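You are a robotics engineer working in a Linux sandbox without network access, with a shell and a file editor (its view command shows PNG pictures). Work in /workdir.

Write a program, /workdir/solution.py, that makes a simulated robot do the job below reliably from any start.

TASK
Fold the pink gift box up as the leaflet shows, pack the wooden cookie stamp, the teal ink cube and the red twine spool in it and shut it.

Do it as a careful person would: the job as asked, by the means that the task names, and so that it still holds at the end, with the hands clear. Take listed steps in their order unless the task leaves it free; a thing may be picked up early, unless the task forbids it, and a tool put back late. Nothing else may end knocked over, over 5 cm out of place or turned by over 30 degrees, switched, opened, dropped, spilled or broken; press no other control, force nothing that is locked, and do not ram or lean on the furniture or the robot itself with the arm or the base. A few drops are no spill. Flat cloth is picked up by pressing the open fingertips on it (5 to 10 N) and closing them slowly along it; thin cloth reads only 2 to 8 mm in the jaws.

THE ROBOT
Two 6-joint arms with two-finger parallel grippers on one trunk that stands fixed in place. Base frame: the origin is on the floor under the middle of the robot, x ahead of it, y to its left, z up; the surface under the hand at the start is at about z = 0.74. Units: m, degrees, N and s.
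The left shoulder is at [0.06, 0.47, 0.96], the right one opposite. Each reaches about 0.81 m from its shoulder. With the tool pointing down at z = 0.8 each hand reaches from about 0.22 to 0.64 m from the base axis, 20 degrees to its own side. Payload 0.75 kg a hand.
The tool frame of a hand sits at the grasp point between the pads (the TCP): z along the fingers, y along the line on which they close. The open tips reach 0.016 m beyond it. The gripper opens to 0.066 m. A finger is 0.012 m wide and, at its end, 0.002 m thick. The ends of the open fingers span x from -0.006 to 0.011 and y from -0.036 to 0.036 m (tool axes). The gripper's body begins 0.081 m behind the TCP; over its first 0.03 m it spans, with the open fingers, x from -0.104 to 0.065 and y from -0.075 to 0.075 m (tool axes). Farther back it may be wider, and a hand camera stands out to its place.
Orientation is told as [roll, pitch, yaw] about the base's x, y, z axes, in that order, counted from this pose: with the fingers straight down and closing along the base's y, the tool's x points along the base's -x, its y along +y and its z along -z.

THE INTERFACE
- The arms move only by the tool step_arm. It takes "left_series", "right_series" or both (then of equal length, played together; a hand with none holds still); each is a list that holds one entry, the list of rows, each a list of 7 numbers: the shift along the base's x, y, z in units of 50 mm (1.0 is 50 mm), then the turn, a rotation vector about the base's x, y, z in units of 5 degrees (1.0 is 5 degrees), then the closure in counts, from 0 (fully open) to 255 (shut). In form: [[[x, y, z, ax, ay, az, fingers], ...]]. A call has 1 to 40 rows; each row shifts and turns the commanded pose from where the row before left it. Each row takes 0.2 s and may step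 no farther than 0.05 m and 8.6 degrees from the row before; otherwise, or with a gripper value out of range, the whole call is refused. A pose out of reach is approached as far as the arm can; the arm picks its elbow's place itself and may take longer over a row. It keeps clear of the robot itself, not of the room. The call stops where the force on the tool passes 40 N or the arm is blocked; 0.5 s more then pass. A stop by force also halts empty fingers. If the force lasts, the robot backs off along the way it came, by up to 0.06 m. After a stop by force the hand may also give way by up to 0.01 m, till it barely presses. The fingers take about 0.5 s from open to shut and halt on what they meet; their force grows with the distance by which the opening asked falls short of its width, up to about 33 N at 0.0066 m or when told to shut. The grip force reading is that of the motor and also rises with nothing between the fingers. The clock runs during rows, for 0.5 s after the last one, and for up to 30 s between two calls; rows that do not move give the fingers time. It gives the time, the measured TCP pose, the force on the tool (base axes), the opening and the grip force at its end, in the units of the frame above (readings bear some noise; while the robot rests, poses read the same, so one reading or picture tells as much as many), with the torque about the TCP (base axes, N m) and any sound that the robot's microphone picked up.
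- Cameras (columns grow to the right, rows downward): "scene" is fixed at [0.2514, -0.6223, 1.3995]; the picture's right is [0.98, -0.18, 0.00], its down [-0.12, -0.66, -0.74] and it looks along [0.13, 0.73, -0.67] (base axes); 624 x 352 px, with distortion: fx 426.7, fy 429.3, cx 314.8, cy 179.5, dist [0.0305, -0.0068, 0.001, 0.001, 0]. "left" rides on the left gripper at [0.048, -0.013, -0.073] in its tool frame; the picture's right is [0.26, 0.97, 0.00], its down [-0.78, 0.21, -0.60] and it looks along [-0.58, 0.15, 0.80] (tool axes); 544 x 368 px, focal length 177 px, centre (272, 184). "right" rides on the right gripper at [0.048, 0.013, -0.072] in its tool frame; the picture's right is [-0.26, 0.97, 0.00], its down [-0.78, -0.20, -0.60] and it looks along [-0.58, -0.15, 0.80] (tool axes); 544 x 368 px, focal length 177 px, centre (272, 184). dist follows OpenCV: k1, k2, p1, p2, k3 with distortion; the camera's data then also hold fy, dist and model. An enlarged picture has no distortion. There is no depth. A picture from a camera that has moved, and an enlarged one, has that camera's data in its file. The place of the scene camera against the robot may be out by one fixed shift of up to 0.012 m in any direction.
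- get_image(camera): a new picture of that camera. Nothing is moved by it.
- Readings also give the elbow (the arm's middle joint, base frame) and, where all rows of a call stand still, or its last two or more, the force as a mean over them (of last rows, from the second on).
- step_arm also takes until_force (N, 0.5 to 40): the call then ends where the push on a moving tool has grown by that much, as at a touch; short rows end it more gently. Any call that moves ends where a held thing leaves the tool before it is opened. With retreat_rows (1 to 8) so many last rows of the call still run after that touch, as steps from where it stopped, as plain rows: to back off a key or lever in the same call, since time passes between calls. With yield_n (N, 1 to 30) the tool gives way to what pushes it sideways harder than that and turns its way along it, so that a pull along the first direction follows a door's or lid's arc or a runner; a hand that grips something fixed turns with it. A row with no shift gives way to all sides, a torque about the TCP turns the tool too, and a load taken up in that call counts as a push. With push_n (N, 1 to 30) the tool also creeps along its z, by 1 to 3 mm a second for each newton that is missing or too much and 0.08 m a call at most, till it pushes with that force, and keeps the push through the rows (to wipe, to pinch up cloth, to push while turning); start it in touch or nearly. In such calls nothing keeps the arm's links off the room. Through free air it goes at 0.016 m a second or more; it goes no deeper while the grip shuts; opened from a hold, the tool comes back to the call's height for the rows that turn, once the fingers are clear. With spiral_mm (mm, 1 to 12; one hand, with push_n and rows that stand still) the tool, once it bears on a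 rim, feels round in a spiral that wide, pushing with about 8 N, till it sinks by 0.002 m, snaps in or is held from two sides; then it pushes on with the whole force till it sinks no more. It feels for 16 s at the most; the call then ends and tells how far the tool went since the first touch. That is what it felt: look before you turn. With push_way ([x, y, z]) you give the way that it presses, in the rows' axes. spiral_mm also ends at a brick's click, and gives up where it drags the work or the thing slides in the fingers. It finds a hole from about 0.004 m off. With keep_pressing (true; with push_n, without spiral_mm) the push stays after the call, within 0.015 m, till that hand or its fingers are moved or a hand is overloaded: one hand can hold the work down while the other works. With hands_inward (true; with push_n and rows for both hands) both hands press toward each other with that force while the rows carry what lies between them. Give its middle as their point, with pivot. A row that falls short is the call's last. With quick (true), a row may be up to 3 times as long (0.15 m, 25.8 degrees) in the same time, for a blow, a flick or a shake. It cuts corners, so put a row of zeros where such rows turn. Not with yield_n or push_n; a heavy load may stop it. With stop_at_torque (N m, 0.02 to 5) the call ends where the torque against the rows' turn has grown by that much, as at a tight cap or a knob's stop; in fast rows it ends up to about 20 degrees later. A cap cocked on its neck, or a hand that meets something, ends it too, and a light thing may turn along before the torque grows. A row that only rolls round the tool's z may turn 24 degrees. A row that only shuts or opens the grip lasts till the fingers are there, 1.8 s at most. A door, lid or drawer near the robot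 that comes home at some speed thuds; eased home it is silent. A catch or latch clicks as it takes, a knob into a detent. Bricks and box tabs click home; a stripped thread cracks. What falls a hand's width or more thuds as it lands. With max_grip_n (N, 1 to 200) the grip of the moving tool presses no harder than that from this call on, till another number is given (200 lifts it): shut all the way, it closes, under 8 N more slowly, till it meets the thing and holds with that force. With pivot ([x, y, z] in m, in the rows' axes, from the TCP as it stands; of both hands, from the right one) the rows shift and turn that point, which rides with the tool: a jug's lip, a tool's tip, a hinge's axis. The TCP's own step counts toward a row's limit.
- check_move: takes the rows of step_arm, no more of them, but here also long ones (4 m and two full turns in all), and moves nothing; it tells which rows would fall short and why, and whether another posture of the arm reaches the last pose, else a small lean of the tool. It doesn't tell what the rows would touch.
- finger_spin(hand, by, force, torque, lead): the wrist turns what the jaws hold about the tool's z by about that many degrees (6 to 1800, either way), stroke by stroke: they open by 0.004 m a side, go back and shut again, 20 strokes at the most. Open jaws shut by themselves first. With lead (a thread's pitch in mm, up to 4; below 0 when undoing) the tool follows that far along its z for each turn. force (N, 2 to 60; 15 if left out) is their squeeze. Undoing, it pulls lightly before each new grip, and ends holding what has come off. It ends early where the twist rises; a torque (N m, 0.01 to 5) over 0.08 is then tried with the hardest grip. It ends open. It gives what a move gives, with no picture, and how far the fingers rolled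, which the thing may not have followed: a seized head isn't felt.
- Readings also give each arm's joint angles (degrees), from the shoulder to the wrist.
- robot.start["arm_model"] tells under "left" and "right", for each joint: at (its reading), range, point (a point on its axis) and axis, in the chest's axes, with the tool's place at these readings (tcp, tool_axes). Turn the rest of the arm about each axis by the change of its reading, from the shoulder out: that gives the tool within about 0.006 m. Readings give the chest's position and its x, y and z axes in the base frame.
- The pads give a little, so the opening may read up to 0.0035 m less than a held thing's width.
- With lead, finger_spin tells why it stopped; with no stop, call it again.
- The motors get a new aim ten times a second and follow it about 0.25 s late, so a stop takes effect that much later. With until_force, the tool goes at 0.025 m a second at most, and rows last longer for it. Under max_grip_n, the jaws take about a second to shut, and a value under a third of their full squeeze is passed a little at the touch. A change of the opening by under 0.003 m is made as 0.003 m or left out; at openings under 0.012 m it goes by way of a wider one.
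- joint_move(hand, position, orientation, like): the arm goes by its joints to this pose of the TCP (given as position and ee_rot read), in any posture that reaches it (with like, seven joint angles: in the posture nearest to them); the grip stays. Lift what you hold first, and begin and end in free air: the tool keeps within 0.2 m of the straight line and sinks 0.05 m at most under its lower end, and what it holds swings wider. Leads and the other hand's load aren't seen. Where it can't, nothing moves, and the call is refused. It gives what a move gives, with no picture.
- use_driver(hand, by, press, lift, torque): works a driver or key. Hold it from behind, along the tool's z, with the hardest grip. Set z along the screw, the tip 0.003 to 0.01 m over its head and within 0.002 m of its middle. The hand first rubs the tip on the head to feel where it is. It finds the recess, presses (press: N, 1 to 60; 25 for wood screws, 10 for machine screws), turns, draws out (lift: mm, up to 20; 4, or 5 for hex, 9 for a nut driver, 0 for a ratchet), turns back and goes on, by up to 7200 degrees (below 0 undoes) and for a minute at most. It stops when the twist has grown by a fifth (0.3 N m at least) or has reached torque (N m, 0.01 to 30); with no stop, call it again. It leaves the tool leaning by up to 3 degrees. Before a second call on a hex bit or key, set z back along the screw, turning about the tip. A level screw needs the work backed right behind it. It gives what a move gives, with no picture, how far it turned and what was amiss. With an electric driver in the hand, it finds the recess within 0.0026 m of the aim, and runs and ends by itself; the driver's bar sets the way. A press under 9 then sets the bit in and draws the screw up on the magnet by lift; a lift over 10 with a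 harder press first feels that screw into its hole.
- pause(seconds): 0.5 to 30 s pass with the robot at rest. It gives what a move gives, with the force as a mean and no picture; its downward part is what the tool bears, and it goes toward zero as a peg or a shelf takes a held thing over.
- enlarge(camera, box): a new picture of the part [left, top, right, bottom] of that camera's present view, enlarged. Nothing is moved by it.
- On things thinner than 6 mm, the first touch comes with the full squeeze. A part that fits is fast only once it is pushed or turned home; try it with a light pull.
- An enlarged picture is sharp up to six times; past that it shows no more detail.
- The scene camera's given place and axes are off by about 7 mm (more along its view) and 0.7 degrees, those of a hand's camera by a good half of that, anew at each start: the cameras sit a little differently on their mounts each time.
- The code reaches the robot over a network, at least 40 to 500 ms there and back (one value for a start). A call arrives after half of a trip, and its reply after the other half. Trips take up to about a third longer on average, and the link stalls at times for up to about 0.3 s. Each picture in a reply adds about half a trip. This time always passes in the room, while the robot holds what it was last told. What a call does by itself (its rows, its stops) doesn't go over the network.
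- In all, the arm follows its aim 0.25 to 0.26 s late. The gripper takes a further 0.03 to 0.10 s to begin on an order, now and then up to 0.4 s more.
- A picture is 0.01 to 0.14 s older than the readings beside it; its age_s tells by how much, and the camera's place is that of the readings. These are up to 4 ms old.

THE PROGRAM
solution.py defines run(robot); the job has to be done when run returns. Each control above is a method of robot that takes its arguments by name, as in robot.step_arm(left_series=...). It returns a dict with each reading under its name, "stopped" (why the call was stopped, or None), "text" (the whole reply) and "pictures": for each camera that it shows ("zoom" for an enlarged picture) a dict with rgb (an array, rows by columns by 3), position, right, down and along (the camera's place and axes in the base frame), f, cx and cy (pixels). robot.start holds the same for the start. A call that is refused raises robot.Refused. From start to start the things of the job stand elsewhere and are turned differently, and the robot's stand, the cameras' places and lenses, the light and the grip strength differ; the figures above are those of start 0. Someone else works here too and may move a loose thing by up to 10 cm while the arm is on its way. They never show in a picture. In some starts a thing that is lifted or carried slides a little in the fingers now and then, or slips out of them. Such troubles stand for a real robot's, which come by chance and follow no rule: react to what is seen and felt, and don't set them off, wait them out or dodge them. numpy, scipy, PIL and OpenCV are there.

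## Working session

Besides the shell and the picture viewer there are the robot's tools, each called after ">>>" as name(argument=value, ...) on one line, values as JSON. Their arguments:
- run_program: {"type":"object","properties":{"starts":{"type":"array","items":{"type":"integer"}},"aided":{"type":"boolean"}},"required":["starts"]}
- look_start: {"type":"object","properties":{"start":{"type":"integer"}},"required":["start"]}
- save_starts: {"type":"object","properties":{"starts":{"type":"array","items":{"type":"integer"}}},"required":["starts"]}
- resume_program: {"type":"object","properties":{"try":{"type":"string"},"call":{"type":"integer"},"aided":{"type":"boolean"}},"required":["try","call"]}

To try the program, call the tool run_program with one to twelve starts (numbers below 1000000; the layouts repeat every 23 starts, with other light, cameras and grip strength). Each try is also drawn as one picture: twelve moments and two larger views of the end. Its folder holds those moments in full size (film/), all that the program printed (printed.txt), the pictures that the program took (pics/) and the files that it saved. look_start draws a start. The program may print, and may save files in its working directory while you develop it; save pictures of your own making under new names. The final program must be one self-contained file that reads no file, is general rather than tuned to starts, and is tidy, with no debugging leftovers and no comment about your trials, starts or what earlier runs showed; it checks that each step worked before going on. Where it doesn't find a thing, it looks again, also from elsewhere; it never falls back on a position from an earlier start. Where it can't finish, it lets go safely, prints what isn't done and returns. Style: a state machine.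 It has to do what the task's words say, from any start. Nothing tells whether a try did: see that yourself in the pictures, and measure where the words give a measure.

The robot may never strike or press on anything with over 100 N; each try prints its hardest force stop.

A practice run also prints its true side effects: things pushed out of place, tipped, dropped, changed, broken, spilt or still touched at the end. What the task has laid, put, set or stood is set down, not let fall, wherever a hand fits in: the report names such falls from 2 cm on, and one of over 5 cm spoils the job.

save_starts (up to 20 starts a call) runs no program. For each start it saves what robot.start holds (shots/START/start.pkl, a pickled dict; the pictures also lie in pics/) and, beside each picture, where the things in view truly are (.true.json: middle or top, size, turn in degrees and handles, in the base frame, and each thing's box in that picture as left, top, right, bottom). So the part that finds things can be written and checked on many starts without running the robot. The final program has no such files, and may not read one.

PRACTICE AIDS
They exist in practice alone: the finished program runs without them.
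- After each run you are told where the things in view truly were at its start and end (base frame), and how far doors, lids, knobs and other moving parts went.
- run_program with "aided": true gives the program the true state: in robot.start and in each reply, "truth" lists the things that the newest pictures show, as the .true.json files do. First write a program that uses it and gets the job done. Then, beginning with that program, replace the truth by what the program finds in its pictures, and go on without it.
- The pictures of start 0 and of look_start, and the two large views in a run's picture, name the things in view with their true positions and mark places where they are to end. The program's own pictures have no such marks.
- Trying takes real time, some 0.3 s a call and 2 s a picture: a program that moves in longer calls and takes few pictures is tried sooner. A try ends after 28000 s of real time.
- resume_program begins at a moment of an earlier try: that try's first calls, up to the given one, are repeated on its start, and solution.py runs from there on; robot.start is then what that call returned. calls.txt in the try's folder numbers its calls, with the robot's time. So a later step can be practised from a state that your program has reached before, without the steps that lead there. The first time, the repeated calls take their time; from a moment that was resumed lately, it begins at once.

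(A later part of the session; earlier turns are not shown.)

```bash
cd /workdir; ls; wc -l src/*.py
```

```text
ckpt
dev
keep
pics
runs
shots
solution.py
src
start0
tmp
   85 src/a_geometry.py
  160 src/b_arm.py
  137 src/c_blank.py
  295 src/d_vision.py
   75 src/d_witems.py
  282 src/e_motion.py
  605 src/f_moves.py
  454 src/g_job.py
 2093 total
```

```bash
cd /workdir; cat src/f_moves.py
```

```text
def leaning(heading, lean):
    """Direction from the fingertips to the wrist."""
    return turn(Z, heading) @ turn(Y, lean) @ Z


def hand_at(place, point, wrist, closing, finger=0.0):
    """Tip frame for a point (mm) and directions in a frame; finger is that point's offset on the closing line."""
    axes = tool_axes(-np.asarray(wrist, float), np.asarray(closing, float))
    return place @ frame(np.asarray(point, float) * MM, axes) @ frame([0, -finger, 0])


def raised(pose, height):
    return frame(height * Z) @ pose


def pinching(carton, name, along, hand, lean, gap, x, height=0.0):
    """One fingertip stands on the card at a flap's crease, the other lies outward of it."""
    height += 1.5 + 2 * np.sin(np.radians(max(-lean, 0)))
    return Stance(hand_at(carton.crease(name), (x, along, height), leaning(0, lean), hand * X, -hand * gap / 2), gap)


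def backed(pose, distance):
    return pose @ frame([0, 0, -distance])


def pinch_courses(carton, name, length, along, roll):
    x = max(length * np.cos(np.radians(carton.angles[name])) - 63.3, -5)
    for hand in (1, -1):
        steps = [(2, x, 45), (2, x + 3, 25), (2, x + 1, 5), (2, x, 5), (2, x, 0), (-roll / 2, x, 0), (-roll, x, 0)]
        yield [pinching(carton, name, along, hand, lean, OPEN_GAP, x, height) for lean, x, height in steps]


def pinch_up(body, carton, name, length, along, roll):
    """Lift a flap a little: the outer fingertip pinches its edge, and the hand rolls in about the inner one."""
    arm, crease, load = body.left, carton.crease(name), -24 * Z
    course = body.begin(arm, pinch_courses(carton, name, length, along, roll), carton, list(PANELS))
    hand = np.sign(course[0].pose[:3, 1] @ crease[:3, 0])
    body.go({arm: course[1:3]}, 0.08)
    body.go({arm: course[3:4]}, 0.1)
    body.settle(arm)
    body.go({arm: course[4:5]}, 0.02)
    body.press(arm, load)
    body.squeeze(arm, 0, 6, max_grip_n=6)
    gap = arm.gap
    x = (apply(inverse(crease), arm.pose[:3, 3])[0] - gap / 2) / MM
    rolling = [pinching(carton, name, along, hand, -lean, gap, x).pose for lean in (0, 2, *np.linspace(4, roll, 6))]
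    body.move(arm, rolling, 0.05, push=load)
    body.call("pause", seconds=3)
    held = arm.gap > 0.04
    body.move(arm, rolling[-2:-5:-1], 0.05, push=load / 3)
    body.squeeze(arm, OPEN_GAP, 3)
    body.move(arm, [raised(arm.target, 0.003), pinching(carton, name, along, hand, 0, OPEN_GAP, x + 4, 45).pose])
    return held


def front_stance(carton, tip, lean, skew, hand, gap, push=np.zeros(3)):
    """A hand over the front wall, with its outer fingertip at a point (mm) and a force in the crease's frame."""
    crease = carton.crease("front")
    pose = hand_at(crease, np.add(tip, (0, -26, 0)), turn(Y, lean) @ turn(X, skew) @ Z, hand * slope(-lean), hand * max(gap, CARD) / 2)
    return Stance(pose, gap, crease[:3, :3] @ push)


FRONT_HANDS = list(product((0, 14, -14, 26, -26), (1, -1)))
FRONT_PANELS = ["front", "base", "left front ear", "right front ear"]


def erect_courses(carton):
    """The fingers get around the creased front wall, grip it and turn it past upright."""
    rest = np.radians(carton.angles["front"])
    for hand in FRONT_HANDS:
        def under(x, z):
            return front_stance(carton, (x, 0, z), 45, *hand, 0.03)

        def gripping(angle, gap=0.0, radius=41):
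            return front_stance(carton, turn(Y, -angle) @ [radius, 0, -1.5 - gap / 2 / MM], 90 - angle, *hand, gap)

        yield Course(start=[under(85, 50)], near=[under(68, 6)],
                     grip=[under(61 * (np.cos(rest) - np.sin(rest)) + 9, 6), gripping(45)],
                     turn=[gripping(angle) for angle in np.linspace(56, 115, 6)],
                     back=[gripping(angle) for angle in np.linspace(102, 66, 4)],
                     leave=[gripping(66, 0.03, radius) for radius in (41, 90)])


def over_courses(carton, top, radius=55):
    """One fingertip gets behind the raised front wall and pushes it in; far over, its flat ears give way."""
    rest = min(carton.angles["front"], 82)
    for hand in FRONT_HANDS:
        def pushing(angle, force=0.0, off=0.0):
            lean = np.interp(angle, (90, 160), (8, 19))
            tip = turn(Y, -angle) @ [radius, 0, -1.5]
            if angle < 90 - lean:
                tip = turn(Y, -angle) @ [62.7, 0, -1.5] - (62.7 - radius) * leaning(0, lean)
            return front_stance(carton, tip + off * X, lean, *hand, 0.03 + off * MM, force * slope(angle + 90))

        first = pushing(rest, off=12)
        yield Course(start=[first._replace(pose=raised(first.pose, 0.04))], near=[first],
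                     push=[pushing(angle, (angle - rest) / 12) for angle in np.linspace(rest, min(top, 140), 7)],
                     force=[pushing(angle, (angle - 126) / 3) for angle in np.arange(top, 147, -4)[::-1]],
                     back=[*(pushing(angle) for angle in (145, 125, 105, 88) if angle < top), pushing(85, off=10)],
                     leave=[first._replace(pose=raised(pushing(85, off=12).pose, 0.04))])


def flap_courses(carton, side):
    """The open fingertips come down on a flat side."""
    s = sign_of(side)
    for heading, lean, x, roll in product((90, 70, 50, 110), (30, 20), (0, 14), (90, 270, 60, 240, 120, 300)):
        pose = carton.base @ frame([x * MM, s * 0.182, CARD], hand_axes(s * heading, lean, roll))
        yield [Stance(raised(pose, height), OPEN_GAP) for height in (0.04, 0.006, 0)]


def hold_down(body, carton, side, force=18):
    arm = body.arms[side]
    course = body.travel(arm, flap_courses(carton, side), carton, side_panels_of(side)[:3])
    body.go({arm: course[1:2]}, 0.1)
    body.go({arm: course[2:]}, 0.02)
    body.press(arm, -force * Z)


def hand_axes(heading, lean, roll):
    """Tool axes for a hand that leans toward a heading; at no roll the fingers close in the plane of the lean."""
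    return turn(Z, heading) @ turn(Y, lean) @ turn(Z, roll - 90) @ DOWN


FINGER_EDGES = np.array([(*(finger_size(depth) * turn(Z, angle)[:2, 0]), -depth)
                         for depth in range(0, 60, 2) for angle in range(0, 360, 30)]) * MM


def against(carton, name, point, axes):
    """The shut hand's tip frame over a point (mm) of a flap, with the fingers just touching its outer face."""
    flap = carton.flap(name)
    pose = frame(apply(flap, np.array([*point, 0]) * MM), carton.base[:3, :3] @ axes)
    beyond, height = carton.beside(name, apply(pose, FINGER_EDGES))
    return frame(-flap[:3, 2] * (height[beyond < 0].max() + CARD / 2)) @ pose


def sign_of(side):
    return 1 if side == "left" else -1


def ear_courses(carton, side, end, top=152):
    """The shut fingertips get behind an ear, low down, swing it in (to the ninth stance) and let it come back."""
    name, s = f"{side} {end} ear", sign_of(side)
    point = (45, -15 * np.sign(carton.crease(name)[2, 1]))
    angles = [*np.linspace(carton.angles[name], top, 7), top - 25, top - 55]
    shares = np.clip(np.array(angles) / top, 0, 1)
    states = [carton.bent({name: angle, end: (1 - k) * carton.angles[end] + k * 92}) for angle, k in zip(angles, shares)]
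    choices = {"back": ((62, 75), (110, 128, 146), (32, 40, 48), (24, 36)),
               "front": ((110, 140), (72, 90), (8, 20, 32), (30, 42))}[end]
    for h0, h1, l0, l1, roll, twist in product(*choices, (0, 180), (0, 35, -35)):
        poses = [against(state, name, point, hand_axes(s * (h0 + k * (h1 - h0)), l0 + k * (l1 - l0), roll + twist))
                 for state, k in zip(states, shares)]
        first, last = (frame(-0.012 * states[k].flap(name)[:3, 2]) @ poses[k] for k in (0, -1))
        yield [Stance(pose, 0) for pose in (backed(first, 0.05), first, *poses, backed(last, 0.05))]


def slope(angle):
    """Direction in a crease's frame, so many degrees up from outward."""
    return turn(Y, -angle) @ X


def on_inner(outer, curl, radius, off=1.5):
    """A point (mm, in the outer wall's crease frame) over the inner wall, for two angles of the rolled side."""
    inner = outer + curl
    return 63.1 * slope(outer) + 6.6 * slope(outer + curl / 2) + radius * slope(inner) + off * slope(inner - 90)


def side_stance(carton, side, tip, lean, gap, finger, hand, twist=0):
    """A hand that leans outward over a side, its lower (-1) or upper (1) fingertip at a point."""
    crease, s = carton.crease(side + " outer"), sign_of(side)
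    return Stance(hand_at(crease, tip + [0, 14 * s, 0], turn(X, -8 * s) @ leaning(0, lean),
                          hand * turn(Z, twist) @ slope(-lean), -hand * finger * gap / 2), gap)


def curl_courses(carton, side, lean=45, overlap=22):
    """The lower finger slips under a side's raised edge (third stance), then curls the side up and inward."""
    def lifting(outer, curl):
        if outer + curl < 90 - lean:
            return on_inner(outer, curl, 61) - overlap * leaning(0, lean)
        return on_inner(outer, curl, 61 - overlap, 2.5)

    shapes = [(12, 6), (22, 13), (32, 21), (45, 31), (60, 42), (76, 53), (90, 66)]
    tips = np.array([(152, 0, 60), (144, 0, 18), *(lifting(*shape) for shape in shapes)])
    for hand in (1, -1):
        yield [side_stance(carton, side, tip, lean, OPEN_GAP, -1, hand) for tip in tips]


def roll_courses(carton, side, radius=42):
    """The upper fingertip folds the inner wall over, the lower one backs the outer wall, and they close on both.
    Closing while the hand leans inward keeps the tabs off the floor; leaning further drives them into their slots."""
    outer, curl = carton.angles[side + " outer"], carton.angles[side + " top"] + carton.angles[side + " inner"]
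    for first_lean, twist, hand in product((30, 22), (0, 7, -7), (1, -1)):
        def pushing(outer, curl, off=3):
            return side_stance(carton, side, on_inner(outer, curl, radius, off), first_lean, OPEN_GAP, 1, hand, twist)

        def pinching(curl, lean):
            tip = on_inner(90, curl, radius)
            gap = max((2 - tip[0]) / np.cos(np.radians(lean)), ([-1, 0, 64] - tip) @ slope(-lean))
            return side_stance(carton, side, tip, lean, gap * MM, 1, hand, twist)

        first = pushing(outer, curl, 22)
        yield Course(
            start=[first._replace(pose=backed(first.pose, 0.05))], near=[first],
            push=[pushing(*shape) for shape in np.linspace((outer, curl), (90, 85), 6)],
            fold=[pinching(*shape) for shape in np.linspace((100, first_lean), (145, -12), 6)],
            close=[pinching(*shape) for shape in np.linspace((155, -12), (180, -8), 4)],
            seat=[pinching(180, lean) for lean in (-4, -17)])


def wing_courses(carton, place, top=144):
    """The left hand grips the lifted wing, slides the blank to a place by it, and there raises the back wall."""
    def swung(angle, straighten=0, place=place):
        keys = (0, 45, 70, 105, 135)
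        lid, wing = np.interp(angle, keys, (0, 0, 0, 0, -3)), np.interp(angle, keys, (45, 30, 19, 6, 0))
        return Carton(place, {"back": angle, "lid": lid, "left wing": -straighten if straighten else wing})

    resting = Carton(place, {"back": 78, "left wing": -3})
    for skew, hand in product((-18, -9, 0), (1, -1)):
        def under(x, z):
            return Stance(hand_at(carton.crease("left wing"), (x, -12, z), leaning(1.1 * skew, 45),
                                  hand * leaning(1.1 * skew, -45), -hand * 0.015), 0.03)

        def holding(state, out=0.0, gap=0.0):
            pose = hand_at(state.flap("left wing"), (36, -12, 0), turn(Z, skew) @ X, hand * Z)
            return Stance(backed(pose, out), gap)

        stops = [holding(swung(0, place=stop)) for stop in np.linspace(carton.place, place, 5)]
        yield Course(
            start=[under(80, 50)], near=[under(64, 3)], grip=[under(44, 2), stops[0]], slide=stops[1:],
            swing=[holding(swung(angle)) for angle in np.linspace(9, top, 15)],
            back=[holding(swung(*shape)) for shape in ((130, 4), (115, 10), (100, 16), (85, 20))],
            rest=[holding(resting)], leave=[holding(resting, out, 0.04) for out in (0, 0.04)])


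WING_PANELS = ["left wing", "lid", "tuck", "back"]


def raise_back_wall(body, carton, place):
    """Tells whether the fingers got hold of the wing."""
    arm = body.left
    course = approach(body, arm, wing_courses(carton, place), carton, WING_PANELS, 4)
    body.go({arm: course.grip}, 0.04, max_grip_n=30)
    body.squeeze(arm, 0, 5)
    if arm.gap < 0.0012:
        body.go({arm: course.grip[:1] + course.near + course.start}, 0.06)
        return False
    body.go({arm: course.slide}, 0.06)
    blank = Carton(place)
    blank.coming = [blank.bent({"back": angle}) for angle in range(70, 151, 10)]
    hold_down(body, blank, "right")
    body.go({arm: course.swing}, 0.06)
    body.call("pause", seconds=5)
    body.go({arm: course.back}, 0.06)
    body.call("pause", seconds=2)
    body.go({arm: course.rest}, 0.06)
    body.squeeze(arm, 0.04, 3)
    body.go({arm: course.leave}, 0.1)
    body.move(body.right, [raised(body.right.target, height) for height in (0.003, 0.06)])
    return True


def erect_front_wall(body, carton):
    arm = body.left
    course = approach(body, arm, erect_courses(carton), carton, FRONT_PANELS)
    body.go({arm: course.grip}, 0.04, max_grip_n=200)
    body.squeeze(arm, 0, 4)
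    body.go({arm: course.turn}, 0.04)
    body.call("pause", seconds=3)
    body.go({arm: course.back}, 0.04)
    body.go({arm: course.leave}, 0.08)


def push_front_wall(body, carton, top):
    """Push the front wall in to an angle, and let it spring back."""
    arm = body.left
    course = approach(body, arm, over_courses(carton, top), carton, FRONT_PANELS)
    body.go({arm: course.push}, 0.04)
    for stance in course.force:
        body.go({arm: [stance]}, 0.02)
        body.call("pause", seconds=2)
        if np.linalg.norm(arm.force) > 28:
            break
    body.call("pause", seconds=5)
    body.go({arm: course.back + course.leave}, 0.06)


def drag_courses(carton, places):
    """The upright fingertips come down on the flat left side (third stance) and take the box through some places."""
    for heading in (0, 180):
        poses = [hand_at(lying(*place), (0, 138, 3), Z, turn(Z, heading) @ X) for place in (carton.place, *places)]
        yield [Stance(pose, OPEN_GAP) for pose in (raised(poses[0], 0.04), raised(poses[0], 0.006), *poses)]


def drag(body, carton, places, force=22):
    arm = body.left
    course = body.begin(arm, drag_courses(carton, places), carton, side_panels_of("left")[:3], 3)
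    body.go({arm: course[1:2]}, 0.1)
    body.settle(arm)
    body.go({arm: course[2:3]}, 0.02)
    body.press(arm, -force * Z)
    stances = []
    for old, new in zip(course[2:], course[3:]):
        way = (new.pose - old.pose)[:3, 3]
        push = -force * Z + 0.45 * force * way / max(np.linalg.norm(way), 0.005)
        stances += [Stance(blend(old.pose, new.pose, share), OPEN_GAP, push) for share in (0.05, 1)]
    body.go({arm: stances}, 0.05)
    body.press(arm, -force * Z)
    body.move(arm, [raised(arm.target, 0.003), raised(arm.target, 0.04)])


def push_ear(body, arm, carton, side, end, top=156):
    course = body.travel(arm, ear_courses(carton, side, end, top), carton, [f"{side} {end} ear"])
    body.go({arm: course[1:2]}, 0.08)
    body.settle(arm)
    body.go({arm: course[2:9]}, 0.04)
    body.call("pause", seconds=4)
    body.go({arm: course[9:]}, 0.04)


def lid_courses(carton, side, height):
    """The fingers reach over a wing, one on each face, as far as the lid."""
    s = sign_of(side)
    for pitch, hand in product((10, 22), (1, -1)):
        pose = hand_at(carton.flap("lid"), (height, s * 55, 0), turn(Z, -s * pitch) @ Y * s, hand * Z)
        yield [Stance(backed(pose, 0.1), 0.05), Stance(pose, 0.05)]


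def carry_courses(carton, places):
    """The fingers come down over the tuck, grip the lid, draw it upright and slide the box through some places."""
    stops = [carton.place]
    for place in places:
        stops += list(np.linspace(stops[-1], place, int(abs(place[2] - stops[-1][2]) / 0.4) + 2)[1:])
    leant = apply(inverse(carton.base) @ carton.flap("lid"), [0.12, 0, 0])[0] / MM
    for lean, hand in product((0, 22, 45, -22), (1, -1)):
        def holding(place, x, z, gap=0.0, out=0.0):
            pose = hand_at(lying(*place), (x, 1.2 * lean, z), leaning(90, lean), hand * X)
            return Stance(backed(pose, out), gap)

        yield Course(start=[holding(stops[0], leant, 153, OPEN_GAP, 0.1)], down=[holding(stops[0], leant, 153, OPEN_GAP)],
                     upright=[holding(stops[0], 68, 153, 0.012)],
                     carry=[*(holding(stop, 70, 156) for stop in stops), holding(stops[-1], 70, 153)],
                     leave=[holding(stops[-1], leant, 153, OPEN_GAP, out) for out in (0, 0.1)])


def carry(body, carton, places):
    arm = body.left
    course = body.begin(arm, carry_courses(carton, places), carton, ["lid", "tuck", "left wing", "right wing"], 2)
    body.go({arm: course.down}, 0.08)
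    body.go({arm: course.upright}, 0.04)
    body.settle(arm)
    body.squeeze(arm, 0, 6, max_grip_n=30)
    body.go({arm: course.carry}, 0.06)
    body.squeeze(arm, 0.012, 3)
    body.go({arm: course.leave}, 0.1)


class Hold:
    """A hand that grips a panel of the box and keeps it down."""

    def __init__(self, body, arm, carton, panel):
        self.body, self.arm, self.carton, self.panel = body, arm, carton, panel
        self.grasp = inverse(carton.panel(panel)) @ arm.target

    def pose(self, carton):
        return carton.panel(self.panel) @ self.grasp

    def take(self, poses, force=0, speed=0.05):
        self.body.move(self.arm, poses, speed, gap=0, push=-force * Z)

    def shift(self, old, new, force):
        """Slide the box over the table from one place to another, and bear down on it again."""
        grasp = inverse(lying(*old)) @ self.arm.target
        self.body.press(self.arm, -1 * Z)
        self.take([lying(*place) @ grasp for place in np.linspace(old, new, 5)[1:]], 1)
        self.body.press(self.arm, -force * Z)

    def let_go(self, way):
        self.body.press(self.arm, 0 * Z)
        self.body.squeeze(self.arm, 0.04, 3)
        self.body.move(self.arm, [backed(self.arm.target, way)])


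def grip_lid(body, carton, side, force, height=48):
    """The right hand grips the lid from one side and bears down along it."""
    arm = body.right
    course = body.begin(arm, lid_courses(carton, side, height), carton, ["lid", side + " wing"])
    body.go({arm: course[1:]}, 0.06)
    body.settle(arm)
    body.squeeze(arm, 0, 7, max_grip_n=30)
    body.press(arm, -force * carton.flap("back")[:3, 0])
    return Hold(body, arm, carton, "lid")


def pull_upright(hold, carton, aim=95):
    """Draw the lid forward while the load keeps the base from sliding; the back wall stays a little short of the aim."""
    angles = np.linspace((carton.angles["back"], carton.angles["lid"]), (aim, 90 - aim), 4)
    hold.take([hold.pose(carton.bent({"back": back, "lid": lid})) for back, lid in angles], 12, 0.03)


def side_panels_of(side):
    return [f"{side} {name}" for name in ("outer", "top", "inner", "front ear", "back ear")]


def curl_side(body, hold, carton, side):
    """The holding hand tips the box so that a side's edge rises; the left hand gets under it and curls it up."""
    arm, s = body.left, sign_of(side)
    course = body.travel(arm, curl_courses(carton, side), carton, side_panels_of(side))
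    level, pivot = hold.arm.target, carton.base @ frame([0, -s * 0.0933, 0])
    hold.take([pivot @ frame(axes=turn(X, s * 10)) @ inverse(pivot) @ level], 0, 0.03)
    body.go({arm: course[1:2]}, 0.06)
    body.settle(arm)
    body.go({arm: course[2:3]}, 0.04)
    hold.take([level], 12, 0.03)
    body.go({arm: course[3:]}, 0.04)
    body.call("pause", seconds=4)
    body.go({arm: course[5:-1][::-1]}, 0.05)
    body.move(arm, [frame(carton.base[:3, 1] * s * 0.04 + 0.03 * Z) @ arm.target])


def roll_side(body, carton, side):
    """Fold a side's inner wall over the ears and pinch it home; tells whether its tabs clicked."""
    arm, clicks = body.left, body.clicks
    course = body.travel(arm, roll_courses(carton, side), carton, side_panels_of(side))
    body.go({arm: course.near}, 0.06)
    body.settle(arm)
    body.go({arm: course.push + course.fold}, 0.04, max_grip_n=200)
    body.go({arm: course.close}, 0.03)
    for force in (8, 14, 20):
        body.squeeze(arm, 0, 4)
        body.go({arm: [course.seat[1]._replace(gap=0, push=-force * Z)]}, 0.02)
        if body.clicks >= clicks + 2:
            break
        body.press(arm, 0 * Z)
        body.go({arm: course.seat[:1]}, 0.03)
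    body.press(arm, 0 * Z)
    body.squeeze(arm, 0.035, 3)
    body.move(arm, [course.seat[0].pose, backed(course.seat[0].pose, 0.08)], 0.08)
    return body.clicks > clicks


def rounding(angle, radius, off=0.0):
    """Where (mm, in a crease's frame) a fingertip pushes a flap of the lid, which gives way a little."""
    return turn(Y, -angle) @ [radius, 0, -2.5 - off] + [0, 0, 4 * np.sin(np.radians(max(angle, 0)))]


def round_courses(carton, name, skews, closing, radius=42):
    """One fingertip gets behind a flap of the lid and takes it round, while the other stays behind the lid."""
    crease, rest = carton.crease(name), carton.angles[name]
    for skew, hand in product(skews, (1, -1)):
        def leading(angle, off=0.0, behind=7):
            tip = rounding(angle, radius, off)
            gap = max(tip[2] + behind, 0) * MM
            return Stance(hand_at(crease, tip, turn(Z, skew) @ X, hand * Z, hand * gap / 2), gap)

        first, last = leading(rest, 16), leading(0.45 * closing[-1], 0, 14)
        yield Course(
            start=[first._replace(pose=backed(first.pose, 0.05))], near=[first],
            push=[leading(angle) for angle in np.linspace(rest, 90, 7)],
            close=[leading(angle, 0, 2) for angle in closing],
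            release=[*(leading(angle, 0, 3) for angle in closing[-2::-1]), leading(90, 0, 8), last],
            leave=[last._replace(pose=backed(last.pose, 0.06))])


def approach(body, arm, courses, carton, touched, still=None):
    """Bring a hand exactly to the near stance of the best of some courses, and give that course."""
    course = body.begin(arm, courses, carton, touched, still)
    body.go({arm: course.near}, 0.08)
    body.settle(arm)
    return course


def bend_tuck(body, carton):
    """Crease the tuck no further than leaves it spring to press on the front wall."""
    arm = body.left
    course = approach(body, arm, round_courses(carton, "tuck", (0, 25, -25), (105, 120)), carton, ["tuck", "lid"], 10)
    body.follow(arm, [course.push[k] for k in (1, 1, 2, 2, 2, 3, 3, 4, 5, 6)] + course.close, 0.04, max_grip_n=200)
    body.call("pause", seconds=4)
    body.go({arm: course.release + course.leave}, 0.06)


def flatten_wing(body, arm, carton, side):
    """Pinch a wing flat on the lid and keep hold of both; gives the course for letting go."""
    name, skews = side + " wing", -sign_of(side) * np.array([0, 15, 30, 45])
    courses = round_courses(carton, name, skews, (105, 120, 135, 150, 165, 178))
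    course = approach(body, arm, courses, carton, [name, "lid"], 10)
    body.go({arm: course.push + course.close}, 0.04, max_grip_n=200)
    body.squeeze(arm, 0, 4)
    return course


def shut_courses(carton, radius=38):
    """One fingertip takes the tuck round till the wings stop it. The fingers grip the corner between lid and tuck
    and swing it down till the tuck is in; then the one on the lid presses it home."""
    rest = carton.angles["lid"]
    for steep, sideways, hand in product((38, 46), (0, 20, -20), (1, -1)):
        def leaned(place, tip, steep, offset):
            wrist = turn(slope(90 - steep), sideways) @ slope(-steep)
            return hand_at(place, tip, wrist, hand * slope(90 - steep), hand * offset)

        def leading(angle, off=0.0):
            tip = rounding(angle, radius, off)
            gap = np.clip((tip[2] + 9) * MM / np.cos(np.radians(steep)), 0, OPEN_GAP)
            return Stance(leaned(carton.crease("tuck"), tip, steep, gap / 2), gap)

        corner = turn(Y, -115) @ [radius, 0, -1.5]
        width = (corner[2] + 1.5) / np.cos(np.radians(steep))
        spot = [115, 0, 0] + corner - width * slope(90 - steep)

        def cornering(lid, steep=steep, gap=0.0, force=0.0):
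            pose = leaned(carton.bent({"lid": lid}).flap("lid"), spot, steep, -(gap or width * MM) / 2)
            return Stance(pose, gap, -force * Z)

        first, last = leading(carton.angles["tuck"], 14), cornering(90, 90, OPEN_GAP)
        yield Course(
            start=[first._replace(pose=backed(first.pose, 0.05))], near=[first],
            push=[*(leading(angle) for angle in np.linspace(carton.angles["tuck"], 100, 4)),
                  cornering(rest, gap=width * MM + 0.003)],
            swing=[cornering(lid, force=4) for lid in np.linspace(rest, 65, 7)],
            press=[cornering(67, steep + 10, width * MM + 0.01), cornering(71, steep + 28, OPEN_GAP),
                   cornering(79, 85, OPEN_GAP), last],
            leave=[last._replace(pose=raised(last.pose, 0.06))])


def grip_corner(body, carton):
    """The left hand takes the corner between lid and tuck; gives the course for shutting."""
    arm = body.left
    course = approach(body, arm, shut_courses(carton), carton, ["lid", "tuck"], 6)
    body.follow(arm, course.push[1:], 0.04, 1.5)
    body.squeeze(arm, 0, 6, max_grip_n=10)
    return course


def swing_lid_shut(body, course):
    arm = body.left
    for stance in course.swing[::2] + course.press:
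        body.go({arm: [stance]}, 0.04)
    body.press(arm, -10 * Z)
    body.call("pause", seconds=6)
    body.go({arm: course.leave}, 0.05)


def transfer_course(item, grasp, places, height):
    """The stances that take an item, in a grasp, through some frames of its top; it is carried at a height."""
    def holding(place, gap=0.0, out=0.0):
        return Stance(backed(place @ grasp, out), gap)

    source, goal, loose = places[0], places[-1], (item.width + 9) * MM
    way = [raised(place, TABLE + ITEM_HEIGHT + height - place[2, 3]) for place in places]
    way[1:] = [blend(old, new, share) for old, new in zip(way, way[1:]) for share in (1 / 3, 2 / 3, 1)]
    return Course(start=[holding(source, OPEN_GAP, 0.07)], near=[holding(source, OPEN_GAP, 0.02)],
                  grip=[holding(source, OPEN_GAP)], carry=[holding(place) for place in way],
                  lower=[holding(raised(goal, 0.012))], place=[holding(raised(goal, -0.001))],
                  leave=[holding(goal, loose), holding(raised(goal, height + 0.01), loose)])


def grasp_at(heading, lean, hand):
    """Tip frame, in that of an item's top, with the fingers level on two sides of it."""
    return frame([0, 0, -0.011], hand_axes(heading, lean, 90 * hand))


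def headings(item):
    return range(0, 360, 90 if item.width == item.size else 30)


def fetch_courses(item, source, relays):
    """The right hand brings an item to one of some relays: spots on the table, each with a turn of the item."""
    for relay, heading, lean, hand in product(relays, headings(item), (0, 15, 28, 40), (1, -1)):
        yield transfer_course(item, grasp_at(heading, lean, hand), [source, relayed(source, *relay)], 0.036)


def relayed(source, spot, spin):
    return frame([*spot, TABLE + ITEM_HEIGHT], turn(Z, spin) @ source[:3, :3])


def stow_courses(item, source, carton):
    """The left hand sets an item on its spot in the box, leaning toward the front and clear of the lid."""
    side = np.sign(apply(inverse(carton.base), source[:3, 3])[1])
    for heading, hand, wide in product(headings(item), (1, -1), (100, 150)):
        def at(x, y):
            return carton.base @ frame([x * MM, y * MM, CARD + ITEM_HEIGHT], turn(Z, 180 - heading))

        places = [source, at(item.spot[0] - 50, side * wide), at(item.spot[0] - 15, item.spot[1]), at(*item.spot)]
        yield transfer_course(item, grasp_at(heading, item.lean, hand), places, 0.078)


def transfer(body, arm, item, course):
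    """Tells whether the item was in the fingers up to its goal."""
    def holds():
        return abs(arm.gap / MM - item.width) < 7

    body.go({arm: course.near}, 0.08)
    body.settle(arm)
    body.go({arm: course.grip}, 0.04)
    body.squeeze(arm, 0, 6, max_grip_n=25)
    kept = holds() and not body.go({arm: course.carry + course.lower}, 0.09, expect="left the tool") and holds()
    if not kept:
        body.squeeze(arm, (item.width + 12) * MM, 3)
        body.move(arm, [raised(arm.target, TABLE + 0.1 - arm.target[2, 3])])
        return False
    body.settle(arm)
    body.go({arm: course.place}, 0.03)
    body.squeeze(arm, course.leave[0].gap, 4)
    body.go({arm: course.leave}, 0.08)
    return True
```

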